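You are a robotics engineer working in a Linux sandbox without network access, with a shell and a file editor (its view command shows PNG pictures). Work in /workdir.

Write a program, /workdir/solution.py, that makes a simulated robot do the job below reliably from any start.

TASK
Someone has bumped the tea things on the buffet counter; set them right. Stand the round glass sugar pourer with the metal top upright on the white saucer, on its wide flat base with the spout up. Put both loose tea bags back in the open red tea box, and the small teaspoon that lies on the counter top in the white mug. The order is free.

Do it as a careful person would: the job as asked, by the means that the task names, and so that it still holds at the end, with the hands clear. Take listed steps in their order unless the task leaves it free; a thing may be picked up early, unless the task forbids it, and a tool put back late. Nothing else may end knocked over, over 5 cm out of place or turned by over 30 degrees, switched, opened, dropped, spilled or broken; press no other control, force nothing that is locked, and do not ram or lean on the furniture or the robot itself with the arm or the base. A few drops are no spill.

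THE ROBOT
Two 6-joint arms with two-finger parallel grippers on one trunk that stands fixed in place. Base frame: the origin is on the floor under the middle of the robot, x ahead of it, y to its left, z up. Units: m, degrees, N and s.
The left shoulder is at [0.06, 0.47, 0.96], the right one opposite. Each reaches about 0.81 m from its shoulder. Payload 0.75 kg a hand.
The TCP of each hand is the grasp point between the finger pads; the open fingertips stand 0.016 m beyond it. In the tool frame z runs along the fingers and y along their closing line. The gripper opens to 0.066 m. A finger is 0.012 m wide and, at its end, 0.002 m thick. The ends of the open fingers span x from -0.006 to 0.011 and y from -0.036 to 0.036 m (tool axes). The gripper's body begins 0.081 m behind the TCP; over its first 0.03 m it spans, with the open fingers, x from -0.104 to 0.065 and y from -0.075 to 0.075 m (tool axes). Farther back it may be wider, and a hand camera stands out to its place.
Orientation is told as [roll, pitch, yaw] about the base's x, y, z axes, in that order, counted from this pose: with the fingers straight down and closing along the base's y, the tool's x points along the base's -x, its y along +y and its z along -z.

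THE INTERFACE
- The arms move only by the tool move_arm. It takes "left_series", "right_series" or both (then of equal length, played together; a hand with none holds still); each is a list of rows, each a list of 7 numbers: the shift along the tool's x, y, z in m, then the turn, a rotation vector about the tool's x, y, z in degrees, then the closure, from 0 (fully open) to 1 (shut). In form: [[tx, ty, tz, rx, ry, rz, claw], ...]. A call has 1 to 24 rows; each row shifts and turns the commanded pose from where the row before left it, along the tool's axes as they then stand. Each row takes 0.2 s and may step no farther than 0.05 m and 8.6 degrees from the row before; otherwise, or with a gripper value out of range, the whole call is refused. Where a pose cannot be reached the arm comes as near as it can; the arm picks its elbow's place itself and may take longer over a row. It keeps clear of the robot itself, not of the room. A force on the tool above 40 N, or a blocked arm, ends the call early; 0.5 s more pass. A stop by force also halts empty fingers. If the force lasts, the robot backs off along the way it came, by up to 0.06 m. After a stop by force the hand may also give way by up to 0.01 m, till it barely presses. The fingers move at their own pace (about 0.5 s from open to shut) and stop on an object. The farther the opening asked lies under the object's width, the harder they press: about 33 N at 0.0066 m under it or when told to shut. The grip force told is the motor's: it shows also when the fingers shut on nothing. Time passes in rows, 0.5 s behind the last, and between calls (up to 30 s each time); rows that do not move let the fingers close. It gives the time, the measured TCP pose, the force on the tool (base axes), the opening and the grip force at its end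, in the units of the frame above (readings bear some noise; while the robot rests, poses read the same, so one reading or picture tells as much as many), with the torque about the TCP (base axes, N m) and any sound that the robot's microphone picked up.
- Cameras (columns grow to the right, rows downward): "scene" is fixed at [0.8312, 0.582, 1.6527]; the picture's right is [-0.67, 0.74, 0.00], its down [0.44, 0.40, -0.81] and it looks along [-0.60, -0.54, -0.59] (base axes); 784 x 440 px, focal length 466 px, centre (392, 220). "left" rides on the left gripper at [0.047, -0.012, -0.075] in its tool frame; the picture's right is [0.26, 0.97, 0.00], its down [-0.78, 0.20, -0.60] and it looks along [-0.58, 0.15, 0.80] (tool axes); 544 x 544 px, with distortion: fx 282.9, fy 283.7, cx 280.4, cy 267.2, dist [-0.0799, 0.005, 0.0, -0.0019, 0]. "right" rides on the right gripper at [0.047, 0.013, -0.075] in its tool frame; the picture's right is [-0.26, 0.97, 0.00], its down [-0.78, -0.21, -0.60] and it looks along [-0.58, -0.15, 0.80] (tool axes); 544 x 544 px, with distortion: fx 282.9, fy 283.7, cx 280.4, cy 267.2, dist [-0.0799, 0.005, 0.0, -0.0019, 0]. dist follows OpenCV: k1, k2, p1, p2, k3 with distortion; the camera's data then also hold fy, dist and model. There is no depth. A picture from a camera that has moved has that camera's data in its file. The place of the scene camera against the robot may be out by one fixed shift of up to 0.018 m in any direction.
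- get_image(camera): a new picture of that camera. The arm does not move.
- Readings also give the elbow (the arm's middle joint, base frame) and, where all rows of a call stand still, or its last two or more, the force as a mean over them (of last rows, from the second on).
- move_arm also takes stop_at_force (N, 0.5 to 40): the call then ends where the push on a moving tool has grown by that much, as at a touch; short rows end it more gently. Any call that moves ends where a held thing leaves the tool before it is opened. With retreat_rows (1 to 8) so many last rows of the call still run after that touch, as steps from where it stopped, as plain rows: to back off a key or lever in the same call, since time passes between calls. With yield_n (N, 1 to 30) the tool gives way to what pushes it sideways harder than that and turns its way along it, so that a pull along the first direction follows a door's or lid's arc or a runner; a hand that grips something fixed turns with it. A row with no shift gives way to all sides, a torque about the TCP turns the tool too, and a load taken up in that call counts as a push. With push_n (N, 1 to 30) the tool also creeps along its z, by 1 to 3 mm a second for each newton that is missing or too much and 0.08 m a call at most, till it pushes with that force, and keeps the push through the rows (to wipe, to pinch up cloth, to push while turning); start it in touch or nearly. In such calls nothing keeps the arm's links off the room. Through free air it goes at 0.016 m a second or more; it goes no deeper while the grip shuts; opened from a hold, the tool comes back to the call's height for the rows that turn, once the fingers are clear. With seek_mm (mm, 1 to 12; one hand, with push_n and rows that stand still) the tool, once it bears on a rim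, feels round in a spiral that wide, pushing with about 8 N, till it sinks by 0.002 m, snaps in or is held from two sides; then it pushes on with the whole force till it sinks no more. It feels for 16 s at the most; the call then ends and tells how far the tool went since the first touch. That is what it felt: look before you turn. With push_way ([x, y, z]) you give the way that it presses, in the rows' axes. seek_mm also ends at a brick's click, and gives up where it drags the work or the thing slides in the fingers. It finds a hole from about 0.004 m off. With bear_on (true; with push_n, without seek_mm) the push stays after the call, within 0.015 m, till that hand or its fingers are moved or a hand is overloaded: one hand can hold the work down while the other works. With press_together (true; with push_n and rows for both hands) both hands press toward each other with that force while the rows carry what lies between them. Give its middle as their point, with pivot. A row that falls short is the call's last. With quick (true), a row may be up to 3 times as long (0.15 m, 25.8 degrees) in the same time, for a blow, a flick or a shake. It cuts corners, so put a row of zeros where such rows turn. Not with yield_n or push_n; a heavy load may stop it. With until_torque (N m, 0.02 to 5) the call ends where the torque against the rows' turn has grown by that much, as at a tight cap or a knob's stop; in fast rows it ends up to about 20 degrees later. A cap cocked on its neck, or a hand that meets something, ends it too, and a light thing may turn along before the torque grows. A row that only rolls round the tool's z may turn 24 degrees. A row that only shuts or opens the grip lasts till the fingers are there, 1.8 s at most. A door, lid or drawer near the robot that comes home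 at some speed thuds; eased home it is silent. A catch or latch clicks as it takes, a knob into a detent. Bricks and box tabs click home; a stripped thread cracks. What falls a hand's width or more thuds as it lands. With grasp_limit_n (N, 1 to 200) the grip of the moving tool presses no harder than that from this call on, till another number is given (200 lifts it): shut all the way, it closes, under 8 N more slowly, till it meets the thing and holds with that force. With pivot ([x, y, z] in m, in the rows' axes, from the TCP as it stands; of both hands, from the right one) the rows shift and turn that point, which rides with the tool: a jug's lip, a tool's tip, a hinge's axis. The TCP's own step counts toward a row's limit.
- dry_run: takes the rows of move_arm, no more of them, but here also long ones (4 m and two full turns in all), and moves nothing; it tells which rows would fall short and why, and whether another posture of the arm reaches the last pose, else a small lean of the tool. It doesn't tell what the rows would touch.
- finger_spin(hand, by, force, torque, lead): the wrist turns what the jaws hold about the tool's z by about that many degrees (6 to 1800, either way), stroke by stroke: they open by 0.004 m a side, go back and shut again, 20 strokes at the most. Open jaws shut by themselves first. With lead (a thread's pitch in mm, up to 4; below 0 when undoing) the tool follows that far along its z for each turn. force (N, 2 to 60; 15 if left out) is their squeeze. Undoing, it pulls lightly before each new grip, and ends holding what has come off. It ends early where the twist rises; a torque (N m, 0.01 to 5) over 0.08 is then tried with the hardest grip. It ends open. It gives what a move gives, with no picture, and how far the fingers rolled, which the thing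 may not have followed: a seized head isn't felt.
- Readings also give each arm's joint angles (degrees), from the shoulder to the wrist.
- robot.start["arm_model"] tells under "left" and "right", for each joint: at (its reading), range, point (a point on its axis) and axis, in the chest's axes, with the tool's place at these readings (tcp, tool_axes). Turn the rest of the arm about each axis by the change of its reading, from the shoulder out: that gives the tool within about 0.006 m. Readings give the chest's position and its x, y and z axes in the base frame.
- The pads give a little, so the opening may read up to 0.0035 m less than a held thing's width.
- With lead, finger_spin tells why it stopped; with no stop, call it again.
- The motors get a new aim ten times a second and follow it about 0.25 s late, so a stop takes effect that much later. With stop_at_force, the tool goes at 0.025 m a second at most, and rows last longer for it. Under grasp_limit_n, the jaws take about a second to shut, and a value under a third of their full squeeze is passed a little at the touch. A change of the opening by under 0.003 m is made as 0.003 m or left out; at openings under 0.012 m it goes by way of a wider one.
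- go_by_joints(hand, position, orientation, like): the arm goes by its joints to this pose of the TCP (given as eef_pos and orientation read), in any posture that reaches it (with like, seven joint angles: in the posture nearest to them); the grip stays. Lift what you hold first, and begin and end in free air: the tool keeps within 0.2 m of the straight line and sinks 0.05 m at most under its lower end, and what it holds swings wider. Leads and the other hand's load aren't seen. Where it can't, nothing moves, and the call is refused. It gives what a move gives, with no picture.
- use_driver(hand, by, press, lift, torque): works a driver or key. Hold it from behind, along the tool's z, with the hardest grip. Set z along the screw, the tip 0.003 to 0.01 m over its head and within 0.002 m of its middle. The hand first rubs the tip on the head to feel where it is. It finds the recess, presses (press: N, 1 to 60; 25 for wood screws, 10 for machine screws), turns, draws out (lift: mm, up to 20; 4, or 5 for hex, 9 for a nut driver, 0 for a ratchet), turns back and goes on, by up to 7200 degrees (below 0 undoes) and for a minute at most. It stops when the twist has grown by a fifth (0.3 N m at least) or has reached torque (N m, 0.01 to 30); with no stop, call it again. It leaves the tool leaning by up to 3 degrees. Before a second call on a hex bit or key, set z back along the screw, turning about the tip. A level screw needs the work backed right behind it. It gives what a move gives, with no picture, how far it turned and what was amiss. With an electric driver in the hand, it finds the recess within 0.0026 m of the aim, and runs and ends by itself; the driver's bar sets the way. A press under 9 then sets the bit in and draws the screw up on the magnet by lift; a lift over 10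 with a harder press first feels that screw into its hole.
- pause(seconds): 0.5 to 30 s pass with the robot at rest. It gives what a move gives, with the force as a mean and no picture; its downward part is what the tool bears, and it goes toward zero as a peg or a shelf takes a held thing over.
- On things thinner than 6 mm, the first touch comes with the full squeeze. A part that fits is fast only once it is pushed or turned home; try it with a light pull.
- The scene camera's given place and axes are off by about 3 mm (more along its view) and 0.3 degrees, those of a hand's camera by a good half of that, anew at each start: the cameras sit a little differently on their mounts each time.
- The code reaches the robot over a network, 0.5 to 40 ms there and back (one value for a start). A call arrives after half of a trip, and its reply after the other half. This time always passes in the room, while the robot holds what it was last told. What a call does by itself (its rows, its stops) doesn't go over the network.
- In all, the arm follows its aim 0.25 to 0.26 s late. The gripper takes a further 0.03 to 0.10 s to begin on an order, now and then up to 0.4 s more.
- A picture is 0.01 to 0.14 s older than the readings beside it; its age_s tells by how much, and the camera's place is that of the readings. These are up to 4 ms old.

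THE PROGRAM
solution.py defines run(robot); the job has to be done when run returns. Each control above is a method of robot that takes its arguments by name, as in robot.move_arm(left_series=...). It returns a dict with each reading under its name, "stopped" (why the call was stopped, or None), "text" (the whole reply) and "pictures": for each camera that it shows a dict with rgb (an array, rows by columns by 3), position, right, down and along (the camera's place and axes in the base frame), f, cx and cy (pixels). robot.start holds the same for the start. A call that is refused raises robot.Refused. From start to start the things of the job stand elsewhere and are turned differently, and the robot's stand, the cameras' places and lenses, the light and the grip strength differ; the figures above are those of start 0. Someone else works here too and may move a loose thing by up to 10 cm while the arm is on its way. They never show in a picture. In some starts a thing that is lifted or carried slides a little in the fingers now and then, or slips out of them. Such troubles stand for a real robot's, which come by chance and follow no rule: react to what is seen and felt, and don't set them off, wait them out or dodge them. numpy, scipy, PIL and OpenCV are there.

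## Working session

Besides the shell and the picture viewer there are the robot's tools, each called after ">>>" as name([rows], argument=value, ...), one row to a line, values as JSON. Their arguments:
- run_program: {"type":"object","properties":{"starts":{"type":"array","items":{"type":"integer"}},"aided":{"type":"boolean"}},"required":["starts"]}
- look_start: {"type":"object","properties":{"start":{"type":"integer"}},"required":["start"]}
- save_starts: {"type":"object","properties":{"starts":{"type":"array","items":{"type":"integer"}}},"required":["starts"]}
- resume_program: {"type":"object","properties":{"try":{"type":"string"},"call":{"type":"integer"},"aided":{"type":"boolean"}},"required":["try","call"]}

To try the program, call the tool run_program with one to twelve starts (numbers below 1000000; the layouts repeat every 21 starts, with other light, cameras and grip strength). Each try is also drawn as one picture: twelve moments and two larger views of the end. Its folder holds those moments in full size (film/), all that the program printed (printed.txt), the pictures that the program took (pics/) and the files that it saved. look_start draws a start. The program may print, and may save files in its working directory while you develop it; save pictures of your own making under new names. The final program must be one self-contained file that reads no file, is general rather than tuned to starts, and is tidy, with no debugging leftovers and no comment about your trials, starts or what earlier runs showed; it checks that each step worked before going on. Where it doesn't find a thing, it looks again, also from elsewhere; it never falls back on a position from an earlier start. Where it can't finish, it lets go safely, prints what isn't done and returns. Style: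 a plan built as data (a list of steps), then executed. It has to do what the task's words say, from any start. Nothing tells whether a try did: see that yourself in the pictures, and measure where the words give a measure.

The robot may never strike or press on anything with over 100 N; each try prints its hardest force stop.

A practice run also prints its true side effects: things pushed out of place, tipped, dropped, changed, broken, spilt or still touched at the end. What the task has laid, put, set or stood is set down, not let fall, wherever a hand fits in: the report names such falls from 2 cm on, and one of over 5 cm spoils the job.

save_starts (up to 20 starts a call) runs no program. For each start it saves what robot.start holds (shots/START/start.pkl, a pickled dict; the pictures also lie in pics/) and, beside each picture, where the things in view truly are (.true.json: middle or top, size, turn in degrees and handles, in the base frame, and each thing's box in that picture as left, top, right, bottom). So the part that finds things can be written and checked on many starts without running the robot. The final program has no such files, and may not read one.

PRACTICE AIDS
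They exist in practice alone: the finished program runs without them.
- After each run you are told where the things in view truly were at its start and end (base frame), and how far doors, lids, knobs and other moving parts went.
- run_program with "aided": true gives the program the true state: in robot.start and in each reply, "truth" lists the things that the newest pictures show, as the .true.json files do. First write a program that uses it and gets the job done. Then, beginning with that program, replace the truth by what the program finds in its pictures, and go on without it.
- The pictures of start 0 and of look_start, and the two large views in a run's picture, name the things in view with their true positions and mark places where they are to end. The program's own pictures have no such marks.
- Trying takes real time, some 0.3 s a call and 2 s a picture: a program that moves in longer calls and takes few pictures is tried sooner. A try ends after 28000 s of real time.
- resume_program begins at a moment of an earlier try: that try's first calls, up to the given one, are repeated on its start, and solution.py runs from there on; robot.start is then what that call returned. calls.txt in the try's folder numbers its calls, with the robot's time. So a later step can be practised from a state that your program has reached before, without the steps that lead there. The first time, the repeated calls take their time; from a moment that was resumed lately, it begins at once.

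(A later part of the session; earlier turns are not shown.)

```bash
cd /workdir && python3 final.py; cat src/10_kin.py src/20_cal.py src/30_arm.py
```

```text
474 122 """Go along paths of joints. It goes on when stopped by a stretched elbow's friction or a load that slid a bit."""
1063 125 + ((numbers.T / [0.1, 0.1, 0.2, *np.maximum(freedom, 40)]) ** 2).sum(1) + strain(arm, arm.chain.solve(tools))
1149 127 cost = cost + 12 * np.exp(-((tools.R - bad.R) ** 2).sum((-1, -2)) / 0.4 - ((tools.p - bad.p) ** 2).sum(-1) / 0.002)
1233 122 + crowding(hand_gaps(space, halfway, self.arm.opening)) + 30 * space.risk(ends.apply(self.load())).mean(1)
1519 122 """A bag sinks out of sight in the box: it counts as inside if the box stands and no bag has come to lie by it."""
unused in saucer_edges {'eye'}
unused in bag_edges {'eye'}
unused in spoon_edges {'eye'}
unused in free_place {'value'}
unused in lift {'value'}
once ['run'] 1882 lines
# ---------------------------------------------------------------- kinematics

UP = np.array([0.0, 0.0, 1.0])
DOWNWARD = np.diag([-1.0, 1.0, -1.0])      # tool axes at roll = pitch = yaw = 0
UPPER_ARM = np.array([0.05955, 0.0, 0.3])
FOREARM = 0.3
WRIST_TO_TCP = 0.1997
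JOINT_LOW = np.array([-170.0, -100.0, 24.0, -150.0, 12.0, -168.0])
JOINT_HIGH = np.array([170.0, 66.0, 172.0, 150.0, 121.0, 168.0])


def unit(v):
    v = np.asarray(v, float)
    return v / np.maximum(np.linalg.norm(v, axis=-1, keepdims=True), 1e-12)


def rot(axis, degrees):
    """Rotation matrices about the x, y or z axis (0, 1, 2), for one angle or an array of them."""
    angle = np.radians(degrees)
    matrix = np.zeros(np.shape(angle) + (3, 3))
    a, b = (axis + 1) % 3, (axis + 2) % 3
    matrix[..., axis, axis] = 1
    matrix[..., a, a] = matrix[..., b, b] = np.cos(angle)
    matrix[..., b, a], matrix[..., a, b] = np.sin(angle), -np.sin(angle)
    return matrix


rot_x, rot_y, rot_z = (functools.partial(rot, axis) for axis in range(3))


def turn(vector):
    """Rotation matrix of a rotation vector (radians)."""
    return cv2.Rodrigues(np.asarray(vector, float))[0]


def turn_of(matrix):
    """Rotation vector (radians) of a rotation matrix."""
    return Rotation.from_matrix(matrix).as_rotvec()


def bearing(v):
    return np.degrees(np.arctan2(v[..., 1], v[..., 0]))


class Pose(NamedTuple):
    """A place and axes, or arrays of them."""
    p: np.ndarray
    R: np.ndarray

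    def __matmul__(self, other):
        return Pose(self.p + (self.R @ other.p[..., None])[..., 0], self.R @ other.R)

    def inverse(self):
        back = np.swapaxes(self.R, -1, -2)
        return Pose(-(back @ self.p[..., None])[..., 0], back)

    def apply(self, points):
        return np.asarray(points) @ np.swapaxes(self.R, -1, -2) + (self.p[:, None] if self.p.ndim > 1 else self.p)

    def local(self, points):
        return self.inverse().apply(points)

    def pick(self, index):
        return Pose(self.p[index], self.R[index])

    def moved(self, shift):
        return Pose(self.p + shift, self.R)

    def toward(self, other, share):
        return Pose(self.p + (other.p - self.p) * share, self.R @ turn(turn_of(self.R.T @ other.R) * share))

    def gap(self, other):
        """Distance (m) and angle (degrees) to another pose."""
        return np.linalg.norm(other.p - self.p), math.degrees(np.linalg.norm(turn_of(self.R.T @ other.R)))


class Chain:
    """The six joints of one arm; angles in degrees."""

    def __init__(self, shoulder):
        self.shoulder = np.asarray(shoulder, float)

    def links(self, q):
        """Tool pose, the joints' axes and a point on each axis, for one set of angles or an array of them."""
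        q = np.transpose(q)
        waist = rot_z(q[0])
        upper = waist @ rot_y(q[1])
        fore = upper @ rot_y(q[2])
        rolled = fore @ rot_z(q[3])
        tool = rolled @ rot_y(q[4]) @ rot_z(q[5])
        elbow = self.shoulder + upper @ UPPER_ARM
        wrist = elbow + fore[..., 2] * FOREARM
        axes = np.array([waist[..., 2], waist[..., 1], waist[..., 1], fore[..., 2], rolled[..., 1], tool[..., 2]])
        points = np.array(np.broadcast_arrays(self.shoulder, self.shoulder, elbow, wrist, wrist, wrist))
        return Pose(wrist + tool[..., 2] * WRIST_TO_TCP, tool), axes, points

    def pose(self, q):
        return self.links(q)[0]

    def solve(self, pose):
        """Joint angles for tool poses (elbow up, wrist bent down). Out of reach, the elbow's angle is below zero."""
        wrist = pose.p - pose.R[..., 2] * WRIST_TO_TCP - self.shoulder
        length = np.linalg.norm(UPPER_ARM)
        cosine = ((wrist ** 2).sum(-1) - length ** 2 - FOREARM ** 2) / (2 * length * FOREARM)
        bend = np.arccos(np.clip(cosine, -1, 1))
        crank = math.atan2(UPPER_ARM[0], UPPER_ARM[2])
        lean = (np.arctan2(np.hypot(wrist[..., 0], wrist[..., 1]), wrist[..., 2])
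                - np.arctan2(FOREARM * np.sin(bend), length + FOREARM * np.cos(bend)))
        waist, shoulder, elbow = bearing(wrist), np.degrees(lean - crank), np.degrees(bend + crank)
        m = rot_y(-shoulder - elbow) @ rot_z(-waist) @ pose.R
        hand = np.degrees([np.arctan2(m[..., 1, 2], m[..., 0, 2]), np.arccos(np.clip(m[..., 2, 2], -1, 1)),
                           np.arctan2(m[..., 2, 1], -m[..., 2, 0])])
        return np.stack([waist, shoulder, np.where(cosine > 1, 100 * (1 - cosine), elbow), *hand], -1)
# ---------------------------------------------------------------- cameras

BRIGHT, PALE = (1 / 3, 1 / 3, 1 / 3), (-2.0, 0.8, 1.2)      # tones: weights of log red, green and blue


def sample(image, pixels, outside=0):
    """An image's values at any array of pixels."""
    flat = pixels.reshape(-1, 2).astype(np.float32)
    grid = np.pad(flat, ((0, -len(flat) % 512), (0, 0))).reshape(-1, 512, 2)
    values = cv2.remap(image, grid, None, cv2.INTER_LINEAR, borderValue=(outside,) * 4)
    return values.reshape((-1,) + image.shape[2:])[:len(flat)].reshape(pixels.shape[:-1] + image.shape[2:])


def steps(image, valid, blur):
    """Direction and strength (0 to 1) of an image's edges, without those of the border of its valid part."""
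    valid = valid.astype(np.float32)
    smooth = cv2.GaussianBlur(image * valid, (0, 0), blur) / (cv2.GaussianBlur(valid, (0, 0), blur) + 1e-6)
    rise = np.stack(np.gradient(smooth)[::-1], -1) * (2.5 * blur)
    return rise * (valid / (np.linalg.norm(rise, axis=-1) + 0.15))[..., None]


class View:
    """One picture with its lens. `pose` is the camera's best known place."""

    def __init__(self, picture):
        self.rgb = np.ascontiguousarray(picture["rgb"])
        self.focal = np.array([picture["f"], picture.get("fy", picture["f"])], float)
        self.centre = np.array([picture["cx"], picture["cy"]], float)
        self.dist = np.array(picture.get("dist", np.zeros(5)), float)
        axes = np.array([picture["right"], picture["down"], picture["along"]], float).T
        self.pose = Pose(np.array(picture["position"], float), Rotation.from_matrix(axes).as_matrix())
        self.free = np.ones(self.rgb.shape[:2], bool)
        self.cache = {}

    def project(self, points):
        """Pixels of points of the base frame; far outside the picture for those out of sight."""
        local = self.pose.local(points)
        depth = np.maximum(local[..., 2], 1e-4)
        x, y = local[..., 0] / depth, local[..., 1] / depth
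        k1, k2, p1, p2, k3 = self.dist
        r2 = np.minimum(x * x + y * y, 3.0)
        gain = 1 + r2 * (k1 + r2 * (k2 + r2 * k3))
        u = x * gain + 2 * p1 * x * y + p2 * (r2 + 2 * x * x)
        v = y * gain + p1 * (r2 + 2 * y * y) + 2 * p2 * x * y
        pixels = np.stack([u, v], -1) * self.focal + self.centre
        return np.where((r2 < 3.0)[..., None], pixels, -1000.0)

    def tone(self, weights):
        return np.log(self.rgb + np.float32(6)) @ np.float32(weights)

    def edges(self, tone, blur, pixels):
        """Direction and strength of the edges of a tone at some pixels."""
        key = (tone, round(2 * math.log2(np.clip(blur, 1, 12))))
        if key not in self.cache:
            self.cache[key] = np.uint8(128.5 + 127 * steps(self.tone(tone), self.free, 2 ** (key[1] / 2)))
        return (sample(self.cache[key], pixels, 128) - np.float32(128)) / 127

    def sees(self, pixels):
        return sample(self.free.view(np.uint8), pixels) > 0

    def share(self, points):
        """How many of some points of the base frame are in sight, from 0 to 1."""
        return self.sees(self.project(points)).mean()

    def covered(self, parts, margin):
        """Mask of the picture's part that some convex sets of points cover, widened by some pixels."""
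        mask = np.zeros(self.free.shape, np.uint8)
        for points in parts:
            pixels = self.project(points)
            pixels = pixels[pixels[:, 0] > -900].astype(np.int32)
            if len(pixels):
                cv2.fillConvexPoly(mask, cv2.convexHull(pixels), 1)
        return cv2.dilate(mask, cv2.getStructuringElement(cv2.MORPH_ELLIPSE, (2 * margin + 1,) * 2)) > 0

    def straighten(self, pixels):
        """Pixels as undistorted x/z and y/z of the camera's frame."""
        matrix = np.array([[self.focal[0], 0, self.centre[0]], [0, self.focal[1], self.centre[1]], [0, 0, 1]])
        pixels = np.asarray(pixels, float).reshape(-1, 1, 2)
        return cv2.undistortPointsIter(pixels, matrix, self.dist, None, None, (3, 20, 1e-8)).reshape(-1, 2)


class Calibration:
    """Finds each arm's joint offsets and its camera's seat by a bundle adjustment of the hand pictures."""

    OFFSET_SPREAD = np.r_[np.radians([1.2, 0.7, 0.7, 4.0, 2.5, 4.0]), [0.002] * 3, np.radians([0.25] * 3)]
    VIEW_SPREAD = np.r_[[0.0004] * 3, np.radians([0.08] * 3)]

    def __init__(self, chains):
        self.chains = chains
        self.errors = {side: np.zeros(12) for side in chains}
        self.sift = cv2.SIFT_create(nfeatures=1500, contrastThreshold=0.015)
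        self.views, self.features, self.pairs = [], [], []
        self.landmarks = []

    def joint_offsets(self, side):
        return np.degrees(self.errors[side][:6])

    def camera(self, view):
        """The camera's pose for a hand view, and its derivative by the arm's twelve errors."""
        error = self.errors[view.side]
        tool, axes, points = self.chains[view.side].links(view.joints + np.degrees(error[:6]))
        pose = tool @ Pose(view.mount.p + error[6:9], turn(error[9:]) @ view.mount.R)
        slope = np.zeros((6, 12))
        slope[:3, :6], slope[3:, :6] = np.cross(axes, pose.p - points).T, axes.T
        slope[:3, 6:9] = slope[3:, 9:] = tool.R
        return pose, slope

    def add(self, view):
        grey = cv2.cvtColor(view.rgb, cv2.COLOR_RGB2GRAY)
        keys, marks = self.sift.detectAndCompute(grey, view.free.astype(np.uint8))
        if len(keys) < 20:
            return
        spots = view.straighten([key.pt for key in keys])
        marks = np.sqrt(marks / marks.sum(1, keepdims=True))
        for other, (other_spots, other_marks) in enumerate(self.features):
            likeness = marks @ other_marks.T
            best = likeness.argmax(1)
            second, first = np.partition(likeness, -2, axis=1)[:, -2:].T
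            mine = np.flatnonzero((1 - first < 0.6 * (1 - second)) & (likeness.argmax(0)[best] == np.arange(len(best))))
            if len(mine) < 14:
                continue
            inliers = cv2.findEssentialMat(spots[mine], other_spots[best[mine]], np.eye(3), cv2.RANSAC, 0.999,
                                           1.0 / view.focal[0])[1]
            if inliers is not None and inliers.sum() >= 14:
                self.pairs += [((len(self.views), i), (other, best[i])) for i in mine[inliers.ravel() > 0]]
        self.views.append(view)
        self.features.append((spots, marks))

    def sightings(self):
        """For all matched features: index of the view, index of the point, place in the picture."""
        group = {}
        for a, b in self.pairs:
            merged = group.get(a, {a}) | group.get(b, {b})
            if len({view for view, _ in merged}) == len(merged):
                group.update(dict.fromkeys(merged, merged))
        tracks = sorted({tuple(sorted(track)) for track in group.values()})
        rows = [(view, k, *self.features[view][0][i]) for k, track in enumerate(tracks) for view, i in track]
        rows += [(self.views.index(view), k, *spot) for k, (_, spots) in enumerate(self.landmarks, len(tracks))
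                 for view, spot in spots.items()]
        rows = np.array(rows).reshape(-1, 4)
        heights = np.r_[np.zeros(len(tracks)), [height for height, _ in self.landmarks]]
        return rows[:, 0].astype(int), rows[:, 1].astype(int), rows[:, 2:], heights

    def solve(self):
        """Adjust the errors and the views' poses; returns the number of well matched features of each arm."""
        seen_in, point_of, spots, heights = self.sightings()
        if len(spots) < 100:
            return dict.fromkeys(self.chains, 0)
        count, sides, focal = len(self.views), list(self.chains), self.views[0].focal[0]
        weight = 1 / np.r_[np.tile(self.OFFSET_SPREAD, len(sides)), np.tile(self.VIEW_SPREAD, count)] ** 2
        state = np.r_[np.concatenate([self.errors[side] for side in sides]), np.zeros(6 * count)]
        shared = 12 * len(sides)

        def total(values, index):
            sums = np.zeros((index.max() + 1,) + values.shape[1:])
            np.add.at(sums, index, values)
            return sums

        def place_views():
            slopes = np.zeros((count, 6, len(state)))
            for k, side in enumerate(sides):
                self.errors[side] = state[12 * k:12 * k + 12].copy()
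            for k, view in enumerate(self.views):
                first = 12 * sides.index(view.side)
                pose, slopes[k, :, first:first + 12] = self.camera(view)
                slopes[k, :, shared + 6 * k:shared + 6 * k + 6] = np.eye(6)
                own = state[shared + 6 * k:shared + 6 * k + 6]
                view.pose = Pose(pose.p + own[:3], turn(own[3:]) @ pose.R)
            return (np.array([v.pose.p for v in self.views])[seen_in],
                    np.array([v.pose.R for v in self.views])[seen_in], slopes.reshape(6 * count, -1))

        def stack(rows):
            return rows.reshape(-1, rows.shape[-1])

        known = heights > 0
        trust = np.ones(len(spots))
        for scale in np.r_[np.geomspace(5 if self.landmarks else 30, 0.6, 12), [0.6] * 4]:
            eyes, axes, slopes = place_views()
            rays = unit(np.einsum("nij,nj->ni", axes, np.c_[spots, np.ones(len(spots))]))
            across = (np.eye(3) - rays[:, :, None] * rays[:, None, :]) * (trust + 1e-3)[:, None, None]
            points = np.linalg.solve(total(across, point_of) + 1e-9 * np.eye(3),
                                     total(across @ eyes[:, :, None], point_of))[:, :, 0]
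            reach = points[point_of] - eyes
            local = np.einsum("nji,nj->ni", axes, reach)
            depth = np.maximum(local[:, 2], 0.05)
            expected = local[:, :2] / depth[:, None]
            miss = (expected - spots) * focal
            trust = (local[:, 2] > 0.05) / (1 + (miss ** 2).sum(1) / scale ** 2)
            by_local = np.concatenate([np.broadcast_to(np.eye(2), (len(spots), 2, 2)), -expected[:, :, None]], 2)
            root = np.sqrt(trust) / scale * np.where(known[point_of], 1.5, 0.6)
            by_point = by_local @ axes.transpose(0, 2, 1) * (root * focal / depth)[:, None, None]
            by_view = np.zeros((len(spots), 2, count, 6))
            by_view[np.arange(len(spots)), :, seen_in] = np.concatenate(
                [-by_point, np.cross(by_point, reach[:, None, :])], 2)
            rest = np.concatenate([by_view.reshape(len(spots), 2, -1), (miss * root[:, None])[:, :, None]], 2)
            by_height = (known[:, None] * UP / 0.001)[:, None, :]
            off_height = np.zeros((len(points), 1, rest.shape[2]))
            off_height[:, 0, -1] = by_height[:, 0, 2] * (points[:, 2] - heights)
            back, lift = by_point.transpose(0, 2, 1), by_height.transpose(0, 2, 1)
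            absorbed = np.linalg.solve(total(back @ by_point, point_of) + lift @ by_height + 1e-3 * np.eye(3),
                                       total(back @ rest, point_of) + lift @ off_height)
            rest = np.r_[stack(rest - by_point @ absorbed[point_of]), stack(off_height - by_height @ absorbed)]
            normal = rest.T @ rest
            state -= np.linalg.solve(slopes.T @ normal[:-1, :-1] @ slopes + np.diag(weight),
                                     slopes.T @ normal[:-1, -1] + weight * state)
        place_views()
        side_of = np.array([view.side for view in self.views])[seen_in]
        return {side: int((trust[side_of == side] > 0.4).sum()) for side in sides}
# ---------------------------------------------------------------- arms

FULL_OPENING = 0.066
FINGERTIP = 0.016
STRETCHED = 56      # the elbow's angle below which the joints' friction reads as a large force
# One finger as two convex parts, in tool axes, with y counted outward from its tip's inner face.
FINGER_PARTS = (
    np.array([[x, y, z] for z, xs, ys in ((FINGERTIP, (-0.0045, 0.01), (0.0, 0.003)),
                                          (-0.055, (-0.027, 0.023), (0.007, 0.031))) for x in xs for y in ys]),
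    np.array([[0.018 + 0.011 * math.cos(a), y, -0.052 + 0.011 * math.sin(a)]
              for a in np.radians(np.arange(0, 360, 45)) for y in (0.004, 0.025)]
             + [[x, y, -0.08] for x in (-0.027, 0.022) for y in (0.004, 0.025)]),
)


def finger_points(opening, count):
    """Point sets that fill the convex parts of both fingers."""
    for part, sign in itertools.product(FINGER_PARTS, (-1, 1)):
        corners = (part + [0, opening / 2, 0]) * [1, sign, 1]
        first, second = np.triu_indices(len(corners), 1)
        shares = np.linspace(0, 1, count)[:, None, None]
        yield (corners[first] * (1 - shares) + corners[second] * shares).reshape(-1, 3)


class Trouble(Exception):
    """Something did not go as planned."""


class Arm:
    """One arm. Poses and joints given to it are true ones: it allows for the joints' offsets, sag and friction."""

    def __init__(self, robot, side):
        self.robot, self.side = robot, side
        start = robot.start
        model = start["arm_model"][side]
        self.chain = Chain(np.add(start["chest position"], model["point"][1]))
        self.signs = np.array([1, 1, 1, 1, 1, 1] if model["axis"][0][2] > 0 else [-1, 1, 1, -1, 1, -1])
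        self.offsets = np.zeros(6)
        self.trim = np.zeros(6)
        self.claw = 0.0
        self.read(start)
        self.aim = self.reading.copy()
        self.home = self.reading.copy()
        self.lens = View(start["pictures"][side])
        self.mount = self.chain.pose(self.reading).inverse() @ self.lens.pose

    def read(self, reply):
        side = self.side
        self.reply = reply
        axes = Rotation.from_euler("xyz", reply[side + "_orientation"], degrees=True).as_matrix() @ DOWNWARD
        coarse = np.delete(reply[side + "_joint angles"], 2) * self.signs
        fine = self.chain.solve(Pose(np.array(reply[side + "_eef_pos"]), axes))
        self.reading = fine if np.abs(fine - coarse).max() < 0.6 else coarse
        self.opening = reply[side + "_gripper_width"]
        self.force = np.array(reply[side + "_contact_force"])  #dbg

    @property
    def joints(self):
        return self.reading + self.offsets

    @property
    def tool(self):
        return self.chain.pose(self.joints)

    def beyond_limits(self, q):
        return np.maximum(JOINT_LOW - q + self.offsets, q - self.offsets - JOINT_HIGH).max(-1)

    def leaning(self, place, lean, roll):
        """Pose at a place with the fingers leaning away from the shoulder and rolled about their length."""
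        place = np.asarray(place, float)
        return Pose(place, rot_z(bearing(place - self.chain.shoulder)) @ rot_y(-lean) @ DOWNWARD @ rot_z(roll))

    def line(self, goal, start=None):
        """Joints along the straight way to a pose."""
        start = start or self.tool
        distance, angle = start.gap(goal)
        parts = max(1, math.ceil(distance / 0.012), math.ceil(angle / 4))
        path = np.array([self.chain.solve(start.toward(goal, k / parts)) for k in range(parts + 1)])
        if self.beyond_limits(path[1:]).max() > 4 or np.abs(np.diff(path, axis=0)).max() > 30:
            raise Trouble(f"the {self.side} arm cannot go straight there")
        return path[1:]

    def dead_band(self, q):
        """Middle and half width of the range in which each joint comes to rest about its command."""
        tool, _, points = self.chain.links(q)
        reach = (np.array([points[2], points[3], tool.p]) - self.chain.shoulder) @ rot_z(q[0])[:, 0]
        load = reach @ [7.52, 9.94, 3.14]
        return (np.array([0, 0.14 + 0.15 * load, 0.5, 0, 0, 0]),
                np.array([0.14, 0.45 + 0.09 * load, 0.42, 0.11, 0.2, 0.18]))

    def commands(self, path):
        """Motor commands that make the soft joints follow a path of true joints."""
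        held, command = self.joints, self.aim
        for q in path:
            middle, width = self.dead_band(q)
            moving = np.abs(q - held) > 0.07
            command = np.where(moving, q - self.offsets - middle + width * np.sign(q - held) + self.trim, command)
            command[2] = max(command[2], JOINT_LOW[2] - 3)
            held = np.where(moving, q, held)
            yield command

    def timed(self, start, path, speed):
        """The path resampled to one point a row, starting and ending gently; speed is the share of the limit."""
        path = np.array([start, *path])
        poses = [self.chain.pose(q) for q in path]
        gaps = np.array([a.gap(b) for a, b in zip(poses, poses[1:])])
        length = np.r_[0, np.cumsum(np.max(np.c_[gaps / [0.036, 7.0], np.abs(np.diff(path, axis=0)) / 10], 1) + 1e-6)]
        rows = math.ceil(length[-1] / speed * 1.2)
        time = np.arange(1, rows + 1) / rows
        done = length[-1] * (time - 0.6 * np.sin(2 * np.pi * time) / (2 * np.pi) * min(1, 4 / rows))
        return np.array([np.interp(done, length, joint) for joint in path.T]).T

    def send(self, commands, still=0, **options):
        """Play commands; raises Trouble if the robot stops early."""
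        rows, aims, last = [], [], self.aim
        for command in commands:
            distance, angle = self.chain.pose(last).gap(self.chain.pose(command))
            parts = max(1, math.ceil(distance / 0.044), math.ceil(angle / 7.8))
            aims += [last + (command - last) * k / parts for k in range(1, parts + 1)]
            last = command
        aims += [last] * still
        for before, after in zip([self.aim] + aims, aims):
            step = self.chain.pose(before).inverse() @ self.chain.pose(after)
            rows.append([*step.p.tolist(), *np.degrees(turn_of(step.R)).tolist(), self.claw])
        for first in range(0, len(rows), 24):
            try:
                reply = self.robot.move_arm(**{self.side + "_series": rows[first:first + 24]}, **options)
            except self.robot.Refused as refusal:
                raise Trouble(f"the {self.side} arm refused a move: {refusal}") from refusal
            self.read(reply)
            if reply["stopped"]:
                self.aim = self.reading.copy()
                raise Trouble(f"the {self.side} arm stopped: {reply['stopped']}")
            self.aim = aims[min(first + 24, len(aims)) - 1]

    def follow(self, *paths, speed=1.0, still=0):
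        """Go along paths of joints. It goes on when stopped by a stretched elbow's friction or a load that slid a bit."""
        starts = [self.joints] + [path[-1] for path in paths]
        rows = np.concatenate([self.timed(start, path, speed) for start, path in zip(starts, paths)])
        opening, patience = self.opening, 8
        while True:
            try:
                return self.send(list(self.commands(rows)), still)
            except Trouble:
                reason, reached = self.reply["stopped"] or "", np.abs(rows - self.joints).max(1).argmin()
                friction = "force" in reason and self.reading[2] < STRETCHED
                slid = "left the tool" in reason and self.opening > 0.85 * opening
                rows, patience = rows[reached:], patience - (1 if reached else 3)
                if patience < 0 or not (friction or slid):
                    raise
                rows = self.timed(self.joints, rows, min(speed, 0.1) if friction else speed)

    def go_through(self, *poses, speed):
        """Go along straight lines from pose to pose, and come to rest."""
        path = np.concatenate([self.line(goal, start) for start, goal in zip((self.tool,) + poses, poses)])
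        self.follow(path, speed=speed, still=2)

    def rise(self, height, way=UP):
        """Raise the hand: along a straight line, or by the shoulder where it cannot go straight."""
        try:
            path = self.line(self.tool.moved(height * way))
        except Trouble:
            reach = np.linalg.norm(self.tool.p - self.chain.shoulder)
            path = np.linspace(self.joints, self.joints - [0, math.degrees(height / reach), 0, 0, 0, 0], 9)[1:]
        self.follow(path, speed=0.3)

    def synchronise(self):
        """Give the motors a command that is known exactly, at the present place."""
        aim = self.reading - self.dead_band(self.reading)[0]
        pose = self.chain.pose(aim)
        angles = Rotation.from_matrix(pose.R @ DOWNWARD).as_euler("xyz", degrees=True)
        with contextlib.suppress(self.robot.Refused):
            self.read(self.robot.go_by_joints(hand=self.side, position=pose.p.tolist(), orientation=angles.tolist(),
                                              like=self.reply[self.side + "_joint angles"]))
        self.aim = aim

    def settle(self, goal, tolerance=0.0015, tries=4):
        """Correct small errors in free air; returns the distance that is left."""
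        q = self.chain.solve(goal)
        for _ in range(tries):
            distance, angle = self.tool.gap(goal)
            if distance < tolerance and angle < 1.0:
                break
            self.follow([q], speed=0.15, still=1)
            self.trim = np.clip(self.trim + 0.6 * (q - self.joints), -1.2, 1.2)
        return self.tool.gap(goal)[0]

    def set_opening(self, opening, still=0, **options):
        """Order the fingers to an opening; without rows of their own they go there during the next move."""
        self.claw = float(np.clip(1 - opening / FULL_OPENING, 0, 1))
        self.opening = opening
        self.send([], still, **options)

    def shut(self, force):
        """Close the fingers till they come to rest."""
        for _ in range(4):
            before = self.opening
            with contextlib.suppress(Trouble):
                self.set_opening(0, still=2, grasp_limit_n=force)
            if before - self.opening < 0.001:
                break

    def eye(self, load=None):
        """The hand camera in the tool's axes, with the fingers and a load masked."""
        eye = copy.copy(self.lens)
        eye.pose = self.mount
        eye.free = ~eye.covered([*finger_points(self.opening, 6), *([] if load is None else [load])], 12)
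        return eye

    def look(self, load=None):
        view = View(self.robot.get_image(camera=self.side)["pictures"][self.side])
        joints = self.chain.solve(view.pose @ self.mount.inverse())
        view.joints = joints if np.abs(joints - self.reading).max() < 2 else self.reading
        view.side, view.mount, view.free = self.side, self.mount, self.eye(load).free
        return view
```

```bash
cd /workdir && cat src/40_shapes.py src/45_find.py src/50_room.py
```

```text
# ---------------------------------------------------------------- shapes of the things

COUNTER = 0.9
LEVEL = Pose(np.zeros(3), np.eye(3))
SAUCER_RADIUS, SAUCER_WELL = 0.075, 0.007
MUG_HEIGHT, MUG_FLOOR = 0.095, 0.007
BOX_HEIGHT, BOX_FLOOR = 0.078, 0.012
POURER_END = 0.0675
MUG_EAR = np.array([[0.044, 0, 0.075], [0.056, 0, 0.077], [0.066, 0, 0.07], [0.071, 0, 0.056]])
SPOON_BACK = np.array([[-0.07, 0, 0.0015], [-0.03, 0, 0.005], [0.024, 0, 0.012]])
SPOON_HANDLE = np.array([[0.024, 0.002, 0.013], [-0.07, 0.005, 0.001], [-0.07, -0.005, 0.001], [0.024, -0.002, 0.013]])


class Edge(NamedTuple):
    """A line on a thing with more of a tone on its left (sign 1), on its right (-1) or on either side (0)."""
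    line: np.ndarray
    tone: tuple
    sign: int
    weight: float = 1.0


def ring(radius, z, count=32):
    angles = np.linspace(0, 2 * np.pi, count + 1)
    return np.c_[radius * np.cos(angles), radius * np.sin(angles), np.full(count + 1, z)]


def rectangle(half_x, half_y, z):
    return np.array([[half_x * i, half_y * j, z] for i, j in ((1, 1), (-1, 1), (-1, -1), (1, -1), (1, 1))])


def elements(line, spacing):
    """Middles and steps of short equal pieces of a line."""
    length = np.r_[0, np.cumsum(np.linalg.norm(np.diff(line, axis=0), axis=1))]
    marks = np.linspace(0, length[-1], max(1, round(length[-1] / spacing)) + 1)
    ends = np.array([np.interp(marks, length, axis) for axis in line.T]).T
    return (ends[1:] + ends[:-1]) / 2, np.diff(ends, axis=0)


def skin(*lines):
    """Points that cover the surface between each line and the next."""
    hoops = [a + (b - a) * share for a, b in zip(lines, lines[1:])
             for share in np.linspace(0, 1, 2 + int(np.linalg.norm(b - a, axis=1).max() / 0.002))]
    return np.concatenate([elements(hoop, 0.002)[0] for hoop in hoops])


def silhouette(eye, *lines):
    """The outline, counter-clockwise, of the convex hull of some lines as seen from a place."""
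    corners = np.concatenate(lines)
    back = unit(eye - corners.mean(0))
    right = unit(np.cross(np.eye(3)[np.abs(back).argmin()], back))
    local = (corners - eye) @ np.array([right, np.cross(back, right), -back]).T
    hull = cv2.convexHull((local[:, :2] / local[:, 2:]).astype(np.float32), returnPoints=False).ravel()
    return corners[np.r_[hull, hull[0]]]


def saucer_edges(eye):
    rim = ring(0.0753, 0.0204)
    return [Edge(rim, PALE, 1), Edge(rim, BRIGHT, 1)]


def mug_edges(eye):
    rim = ring(0.04, MUG_HEIGHT)
    return [Edge(ring(0.036, MUG_HEIGHT), BRIGHT, -1, 2.0), Edge(rim, BRIGHT, 1),
            Edge(silhouette(eye, rim, ring(0.038, 0.003)), PALE, 1)]


def ear_edges(eye):
    """The two sides of the top of the mug's handle."""
    side = 0.0065 * unit(np.cross(eye - MUG_EAR, np.gradient(MUG_EAR, axis=0)))
    return [Edge(line, *look) for line in (MUG_EAR - side, (MUG_EAR + side)[::-1])
            for look in ((PALE, 1), (BRIGHT, 1, 0.5), (BRIGHT, 0))]


def box_edges(eye):
    rim = rectangle(0.0635, 0.025, BOX_HEIGHT)
    outline = silhouette(eye, rim, rectangle(0.066, 0.0327, 0.035), rectangle(0.066, 0.0327, 0))
    walls = [outline[k:k + 2] for k in range(len(outline) - 1) if outline[k:k + 2, 2].min() < BOX_HEIGHT]
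    return [Edge(rim, PALE, 1, 2.0), Edge(outline, BRIGHT, -1)] + [Edge(wall, PALE, -1) for wall in walls]


def bag_edges(eye):
    outer, inner = rectangle(0.028, 0.022, 0.0063), rectangle(0.0215, 0.0155, 0.008)
    return [Edge(outer, PALE, 1), Edge(outer, BRIGHT, 1), Edge(inner, PALE, -1), Edge(inner, BRIGHT, -1)]


def spoon_bowl(size, z, count=16):
    return ring(size, z, count) * [0.0225, 0.0145, 1] + [0.0475, 0, 0]


def spoon_edges(eye):
    return [Edge(line, *look) for line in (spoon_bowl(1.08, 0.008), SPOON_HANDLE)
            for look in ((BRIGHT, -1), (PALE, 1), (BRIGHT, 0))]


def sugar_and_cap(eye):
    return (silhouette(eye, ring(0.0293, -0.0615), ring(0.0265, 0.021)),
            silhouette(eye, ring(0.026, 0.049), ring(0.026, 0.06), ring(0.012, POURER_END)))


def pourer_edges(eye):
    sugar, cap = sugar_and_cap(eye)
    return [Edge(sugar, PALE, 1), Edge(sugar, BRIGHT, 1), Edge(cap, BRIGHT, 0, 0.5), Edge(cap, PALE, 0, 0.5)]


def upright_pourer_edges(eye):
    sugar, cap = sugar_and_cap(eye)
    return [Edge(cap, BRIGHT, 0), Edge(cap, BRIGHT, -1, 0.4), Edge(cap, PALE, 0, 0.5),
            Edge(sugar, BRIGHT, 0, 0.4), Edge(sugar, PALE, 0, 0.4)]


class Shape(NamedTuple):
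    """How a thing looks and rests."""
    edges: callable
    parts: tuple        # surface points of its nearly convex parts
    rest: Pose          # its pose when it rests at the origin
    symmetry: int       # the turn after which it looks the same; 0 if round
    level: float        # the height of its clearest edges
    grain: float        # the size of its details
    enough: float       # the least match that counts as seeing it


SAUCER = Shape(saucer_edges, (skin(ring(0, SAUCER_WELL), ring(0.034, SAUCER_WELL), ring(SAUCER_RADIUS, 0.02)),),
               LEVEL, 0, 0.02, 0.004, 0.3)
MUG = Shape(mug_edges, (skin(ring(0.036, MUG_HEIGHT), ring(0.04, MUG_HEIGHT), ring(0.039, 0)),
                        skin(*(np.r_[MUG_EAR * 1.08, [[0.04, 0, 0.02]]] + [0, y, 0] for y in (-0.007, 0.007)))),
            LEVEL, 0, MUG_HEIGHT, 0.003, 0.24)
BOX = Shape(box_edges, (skin(rectangle(0.0635, 0.025, BOX_HEIGHT), rectangle(0.069, 0.033, BOX_HEIGHT),
                             rectangle(0.069, 0.033, 0)),),
            LEVEL, 180, BOX_HEIGHT, 0.004, 0.22)
BAG = Shape(bag_edges, (skin(rectangle(0.006, 0, 0.01), rectangle(0.028, 0.022, 0.008), rectangle(0.028, 0.022, 0)),),
            LEVEL, 180, 0.008, 0.002, 0.25)
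SPOON = Shape(spoon_edges, (skin(SPOON_BACK + [0, 0.004, 0], SPOON_BACK - [0, 0.004, 0]),
                            skin(spoon_bowl(0, 0), spoon_bowl(1, 0.012))),
              LEVEL, 360, 0.007, 0.003, 0.15)
POURER = Shape(pourer_edges, (skin(ring(0, -POURER_END), ring(0.034, -POURER_END), ring(0.029, 0.02), ring(0.026, 0.05),
                                   ring(0.026, 0.061), ring(0, 0.07)),),
               Pose(UP * 0.031, rot_y(93)), 360, 0.035, 0.005, 0.24)
UPRIGHT_POURER = Shape(upright_pourer_edges, POURER.parts, LEVEL.moved(UP * POURER_END), 0, 0.125, 0.003, 0.16)
# ---------------------------------------------------------------- finding things

class Find(NamedTuple):
    score: float
    pose: Pose


SCORE = operator.attrgetter("score")


def match(shape, pose, views, changes, grain):
    """How well the pictures show a thing at a pose, for each of some small changes (shift, turn) of it."""
    turns = Rotation.from_rotvec(changes[:, 3:]).as_matrix()
    total, weight, expected = np.zeros(len(changes)), 0.0, 1e-9
    for view in views:
        distance = np.linalg.norm(view.pose.p - pose.p)
        nearness = min(0.3 / distance, 2.0) ** 2
        edges = shape.edges(pose.local(view.pose.p))
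        pieces = [elements(edge.line, 0.007) for edge in edges]
        owner = np.repeat(np.arange(len(edges)), [len(middles) for middles, _ in pieces])
        middles, runs = (np.concatenate(part) @ pose.R.T for part in zip(*pieces))
        shares = np.array([edge.weight for edge in edges])[owner] * np.linalg.norm(runs, axis=1)
        expected = shares.sum()
        pixels = view.project(pose.p + middles)
        seen = view.sees(pixels)
        if seen.sum() < 8:
            continue
        along = unit(view.project(pose.p + middles + 0.1 * runs) - pixels)
        spots = view.project(pose.p + changes[:, None, :3] + middles @ turns.transpose(0, 2, 1))
        for k, edge in enumerate(edges):
            mine = seen & (owner == k)
            if not mine.any():
                continue
            rise = view.edges(edge.tone, grain * view.focal[0] / distance, spots[:, mine])
            across = rise[..., 0] * along[mine, 1] - rise[..., 1] * along[mine, 0]
            fit = edge.sign * across if edge.sign else np.abs(across) - np.abs((rise * along[mine]).sum(-1))
            total += nearness * (fit @ shares[mine])
        weight += nearness * shares[seen].sum()
    return total / (weight + 0.25 * expected)


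def refine(shape, pose, views, spread, fineness=0.001, rounds=6):
    """The best fit near a pose; spread is how far to search in x, y, z (m) and about them (degrees)."""
    random = np.random.default_rng(0)
    spread = np.r_[spread[:3], np.radians(spread[3:])]
    for k, grain in enumerate(np.geomspace(max(shape.grain, fineness), fineness, rounds)):
        changes = np.r_[np.zeros((1, 6)), random.normal(size=(90, 6)) * spread * 0.62 ** k]
        change = changes[np.argsort(-match(shape, pose, views, changes, grain))[:4]].mean(0)
        pose = Pose(pose.p + change[:3], turn(change[3:]) @ pose.R)
    return Find(match(shape, pose, views, np.zeros((1, 6)), 0.0015)[0], pose)


def proposals(shape, views, low, high, count, floor):
    """Likely resting poses of a thing in a rectangle, from the edges that the views agree on at its level."""
    cell, border = shape.grain * 0.7, 0.09
    xs, ys = (np.arange(a - border, b + border, cell) for a, b in zip(low, high))
    plane = np.stack(np.broadcast_arrays(xs, ys[:, None], floor + shape.level), -1)
    fields, weight = {BRIGHT: 0, PALE: 0}, 0.3
    for view in views:
        pixels = view.project(plane)
        rays = view.pose.p - plane
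        distance = np.linalg.norm(rays, axis=-1)
        seen = view.sees(pixels)
        share = np.float32(seen * np.minimum(0.3 / distance, 1.5) * np.clip(rays[..., 2] / distance, 0, 1) ** 2)
        weight = weight + share
        for tone in fields:
            top = sample(cv2.GaussianBlur(view.tone(tone), (0, 0), 1.0), pixels)
            fields[tone] = fields[tone] + steps(top, seen, shape.grain / cell) * share[..., None]
    rests = [Pose(np.zeros(3), rot_z(yaw)) @ shape.rest for yaw in np.arange(0, max(shape.symmetry, 1), 7.5)]
    half, scores = round(border / cell), []
    for rest in rests:
        stencils = {tone: np.zeros((2 * half + 1, 2 * half + 1, 2), np.float32) for tone in fields}
        for edge in shape.edges(rest.local(10 * UP)):
            middles, runs = elements(rest.apply(edge.line), cell)
            column, row = (np.round(middles[:, :2] / cell).astype(int) + half).T
            np.add.at(stencils[edge.tone], (row, column), edge.sign * edge.weight * np.c_[-runs[:, 1], runs[:, 0]])
        scores.append(sum(cv2.filter2D(fields[tone][..., k] / weight, -1, stencils[tone][..., k])
                          for tone in fields for k in (0, 1))[half:-half, half:-half])
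    scores = np.array(scores)
    peaks = np.argwhere(scores == ndimage.maximum_filter(scores, (9, 9, 9), mode="wrap"))
    peaks = peaks[np.argsort(-scores[tuple(peaks.T)])[:count]]
    return [rests[k].moved([xs[column + half], ys[row + half], floor]) for k, row, column in peaks]


def standing_places(shape, views, low, high, count, floor):
    """Likely poses of a tall round thing in a rectangle, from trying it everywhere."""
    shifts = np.pad(np.mgrid[-4:5, -4:5].reshape(2, -1).T * 0.006, ((0, 0), (0, 4)))
    finds = []
    for place in itertools.product(*(np.arange(a + 0.024, b + 0.024, 0.054) for a, b in zip(low, high)), [floor]):
        scores = match(shape, shape.rest.moved(place), views, shifts, shape.grain)
        finds.append(Find(scores.max(), shape.rest.moved(place + shifts[scores.argmax(), :3])))
    return [find.pose for find in sorted(finds, key=SCORE)[-count:]]


def nearby(shape, pose, views, distance=0.004):
    """The best fit of a resting thing within about a distance of a pose."""
    return refine(shape, pose, views, [distance, distance, 0, 0, 0, 1100 * distance * bool(shape.symmetry)], rounds=7)


def search(shape, views, low, high, count, floor=COUNTER):
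    """Fits of a resting thing in a rectangle."""
    propose = standing_places if shape is UPRIGHT_POURER else proposals
    return [nearby(shape, pose, views) for pose in propose(shape, views, low, high, count, floor)]


def spoon_in(mug, view):
    """The spoon as it leans in the mug, from the clearest straight edge that runs over the rim to the inside."""
    yaws, skews = np.mgrid[0:360:1.5, -39:40:2].reshape(2, -1)
    crossings = Pose(mug.p + rot_z(yaws) @ [-0.036, 0, MUG_HEIGHT], rot_z(yaws + skews))
    pixels = view.project(crossings.apply(np.linspace([-0.02, 0, 0], [0.03, 0, 0], 30)))
    along = unit(pixels[:, -1:] - pixels[:, :1])
    rise = view.edges(BRIGHT, 1, pixels)
    across = rise[..., 0] * along[..., 1] - rise[..., 1] * along[..., 0]
    scores = np.percentile(np.abs(across) - np.abs((rise * along).sum(-1)), 30, axis=1)
    leaning = Pose(crossings.p[scores.argmax()], rot_z(yaws[scores.argmax()]) @ rot_y(66))
    return Find(scores.max(), leaning @ LEVEL.moved([0.026, 0, -0.005]))


def lean(pourer, outward, views):
    """By how many degrees a standing pourer leans, with its base farther out than its cap."""
    turns = np.radians(np.arange(20))[:, None] * unit(np.cross(outward, UP))
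    shifts = 0.055 * (UP - Rotation.from_rotvec(turns).apply(UP))
    return match(UPRIGHT_POURER, pourer, views, np.c_[shifts, turns], 0.0015).argmax()


def landmark(shape, pose, views):
    """The height of a thing's middle, and where each view that shows the thing well has that point."""
    middle = pose.p * [1, 1, 0] + UP * (pose.p[2] - shape.rest.p[2] + shape.level)
    spots = {}
    for view in views:
        outline = pose.apply(np.concatenate([edge.line for edge in shape.edges(pose.local(view.pose.p))]))
        if view.share(outline) > 0.8:
            find = refine(shape, pose, [view], [0.003, 0.003, 0, 0, 0, 0], rounds=8)
            if find.score > 0.2:
                local = view.pose.local(middle + find.pose.p - pose.p)
                spots[view] = local[:2] / local[2]
    return middle[2], spots


def with_ear(mug, views):
    """The mug's pose, turned so that its handle lies where the views show it."""
    ear = MUG._replace(edges=ear_edges)
    poses = [Pose(mug.p, rot_z(yaw)) for yaw in range(0, 360, 4)]
    return max(poses, key=lambda pose: match(ear, pose, views, np.zeros((1, 6)), 0.002)[0])
# ---------------------------------------------------------------- free space

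CELL = 0.003
AREA_LOW, AREA_HIGH = np.array([0.12, -0.57]), np.array([0.81, 0.57])
CLUTTER_TOP = 1.03
SHELF_FRONT, SHELF_BOTTOM = 0.42, 1.18      # behind the counter's edge; above the floor
GROUND = np.stack(np.meshgrid(*map(np.arange, AREA_LOW, AREA_HIGH, [CELL] * 2), [COUNTER], indexing="ij"), -1)[:, :, 0]


class Thing:
    def __init__(self, name, *shapes, pose=None):
        self.name, self.shapes, self.shape, self.pose = name, shapes, shapes[0], pose
        self.done = False       # whether it is where it belongs
        self.faults = []        # what went wrong with it
        self.doubts = []        # places at which it seemed to be but wasn't found
        self.bad_grips = []     # poses from which the hand could not take it

    def parts(self):
        return [self.pose.apply(part) for part in self.shape.parts]

    def outline(self, count=24):
        """Points on its edges as they are seen from above."""
        edges = self.shape.edges(self.pose.local(self.pose.p + UP))
        points = np.concatenate([elements(edge.line, 0.004)[0] for edge in edges])
        return self.pose.apply(points[::max(1, len(points) // count)])

    def heights(self):
        """The thing's top over each cell of the ground; zero beside it."""
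        points = np.concatenate(self.parts())
        cells = np.clip(np.round((points[:, :2] - AREA_LOW) / CELL).astype(int), 0, np.array(GROUND.shape[:2]) - 1)
        heights = np.zeros(GROUND.shape[:2])
        np.maximum.at(heights, tuple(cells.T), points[:, 2])
        return heights


def counter_corner(views, things):
    """Frame at the counter's near right corner, x into it and y along its front, from the edges in the views."""
    field = 0
    for view in views:
        pixels = view.project(GROUND)
        field = field + steps(sample(view.tone(BRIGHT), pixels), view.sees(pixels), 1.2)[..., ::-1]

    def strongest(direction, cells):
        """Strength and offset of the clearest line across a direction that has the things on its bright side."""
        offsets = GROUND @ direction
        cells = cells & (offsets < min(thing.pose.p @ direction for thing in things) + 0.01)
        sums = np.bincount(np.round((offsets[cells] + 2) / CELL).astype(int), field[cells] @ direction[:2], 1)
        sums = ndimage.gaussian_filter1d(sums, 1)
        return sums.max(), sums.argmax() * CELL - 2

    (_, front), yaw = max((strongest(rot_z(yaw)[:, 0], GROUND[..., 0] > 0.2), yaw) for yaw in np.arange(-30, 30, 0.5))
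    axes = rot_z(yaw)
    _, end = strongest(axes[:, 1], GROUND @ axes[:, 0] > front)
    return Pose(axes @ [front, end, COUNTER], axes)


def counter_masks(views, between):
    """For each view, where it shows the colour of the bare counter, as learnt at some points on it."""
    colours, samples = {}, {}
    for view in views:
        tones = [view.tone(weights) for weights in ((1, 0, -1), (-0.5, 1, -0.5), BRIGHT)]
        colours[view] = cv2.GaussianBlur(np.dstack(tones), (0, 0), 1.2)
        pixels = view.project(between)
        samples[view] = sample(colours[view], pixels)[view.sees(pixels)]
    for view in views:
        usual = np.concatenate([samples[other][::30] for other in views if other.side == view.side])
        usual = np.median(np.r_[samples[view], usual], 0)
        warmth, green, light = np.moveaxis(colours[view] - usual, -1, 0)
        scale = max(usual[0], 0.25)
        yield (abs(warmth / scale - 0.3) < 0.65) & (abs(green / scale + 0.08) < 0.2) & (abs(light + 0.25) < 0.85)


def away(cells):
    """How far each cell of the ground is from some cells."""
    return ndimage.distance_transform_edt(~cells) * CELL


def clutter_heights(views, things, corner):
    """The top of all other things over each cell: the space through which hardly a view shows the counter."""
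    inside = corner.local(GROUND)[..., :2].min(-1) > 0.004
    apart = away(np.any([ndimage.binary_fill_holes(thing.heights() > 0) for thing in things], 0))
    top = corner.apply(np.mgrid[0.004:1:0.02, 0.004:1.6:0.02, :1].reshape(3, -1).T)
    labels = []
    for view, bare in zip(views, counter_masks(views, GROUND[inside & (apart > 0.01) & (apart < 0.05)])):
        flat, tall = (view.covered([part for thing in things if (thing.shape.level > 0.03) == high
                                    for part in thing.parts()], 3) for high in (False, True))
        known = view.free & ~tall & view.covered([top], 0)
        labels.append(np.dstack([known, known & (bare | flat)]).astype(np.float32))
    levels = np.arange(0.002, CLUTTER_TOP - COUNTER, 0.006)
    votes = np.array([sum(sample(label, view.project(GROUND + UP * z)) for view, label in zip(views, labels))
                      for z in levels])
    solid, sure = (votes[..., 1] < 0.25 * votes[..., 0]) & inside & (apart > 0.008), votes[..., 0] > 3.5
    standing = ndimage.binary_opening(solid[0], iterations=3)
    solid &= away(standing) < np.where(sure, 0.15, 0.1)
    lumps = ndimage.label(solid)[0]
    solid &= np.isin(lumps, lumps[0][standing])
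    heights = COUNTER + (solid * (levels[:, None, None] + 0.003)).max(0)
    # Thin handles show only in part, so they count as higher and wider than they look.
    tall = heights > COUNTER + 0.04
    handles = (solid & sure)[levels > 0.04].any(0) & (away(away(~tall) > 0.028) > 0.04) & (away(standing) > 0.05)
    return np.where(tall & (away(standing) > 0.025) | (away(handles) < 0.018) & (apart > 0.008), CLUTTER_TOP, heights)


class Space:
    """Distances to what stands on the counter, taken as solid from its top down, and to the shelf above."""

    def __init__(self, heights, clutter, corner):
        self.corner = corner
        self.bare = away((clutter > COUNTER + 0.02) | (corner.local(GROUND)[..., :2].min(-1) < 0))
        over = np.float32(COUNTER + CELL * np.arange(64))[:, None, None] - np.float32(heights * (heights > COUNTER))
        flat = np.array([cv2.distanceTransform(np.uint8(level > 0), cv2.DIST_L2, cv2.DIST_MASK_PRECISE)
                         for level in over]).clip(0, 100) ** 2
        squares = flat.copy()
        for k in range(1, 24):
            squares[k:] = np.minimum(squares[k:], flat[:-k] + k * k)
        distances = np.minimum(np.sqrt(squares) * CELL, np.maximum(over, 0.07 * over - 0.0035))
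        self.distances = np.moveaxis(distances, 0, -1).copy()

    def gaps(self, points):
        cells = (points - np.r_[AREA_LOW, COUNTER]) / CELL
        gaps = ndimage.map_coordinates(self.distances, np.moveaxis(cells, -1, 0), order=1, mode="nearest")
        depth = (points - self.corner.p) @ self.corner.R[:, 0]
        return np.minimum(gaps, np.maximum(SHELF_FRONT - depth, SHELF_BOTTOM - points[..., 2]))

    def risk(self, points):
        """From 0 to 1, how bad it is to lose a thing at some points: over the food or beyond the counter's edge."""
        cells = (points[..., :2] - AREA_LOW) / CELL
        return np.exp(-ndimage.map_coordinates(self.bare, np.moveaxis(cells, -1, 0), order=1, mode="nearest") / 0.03)
```

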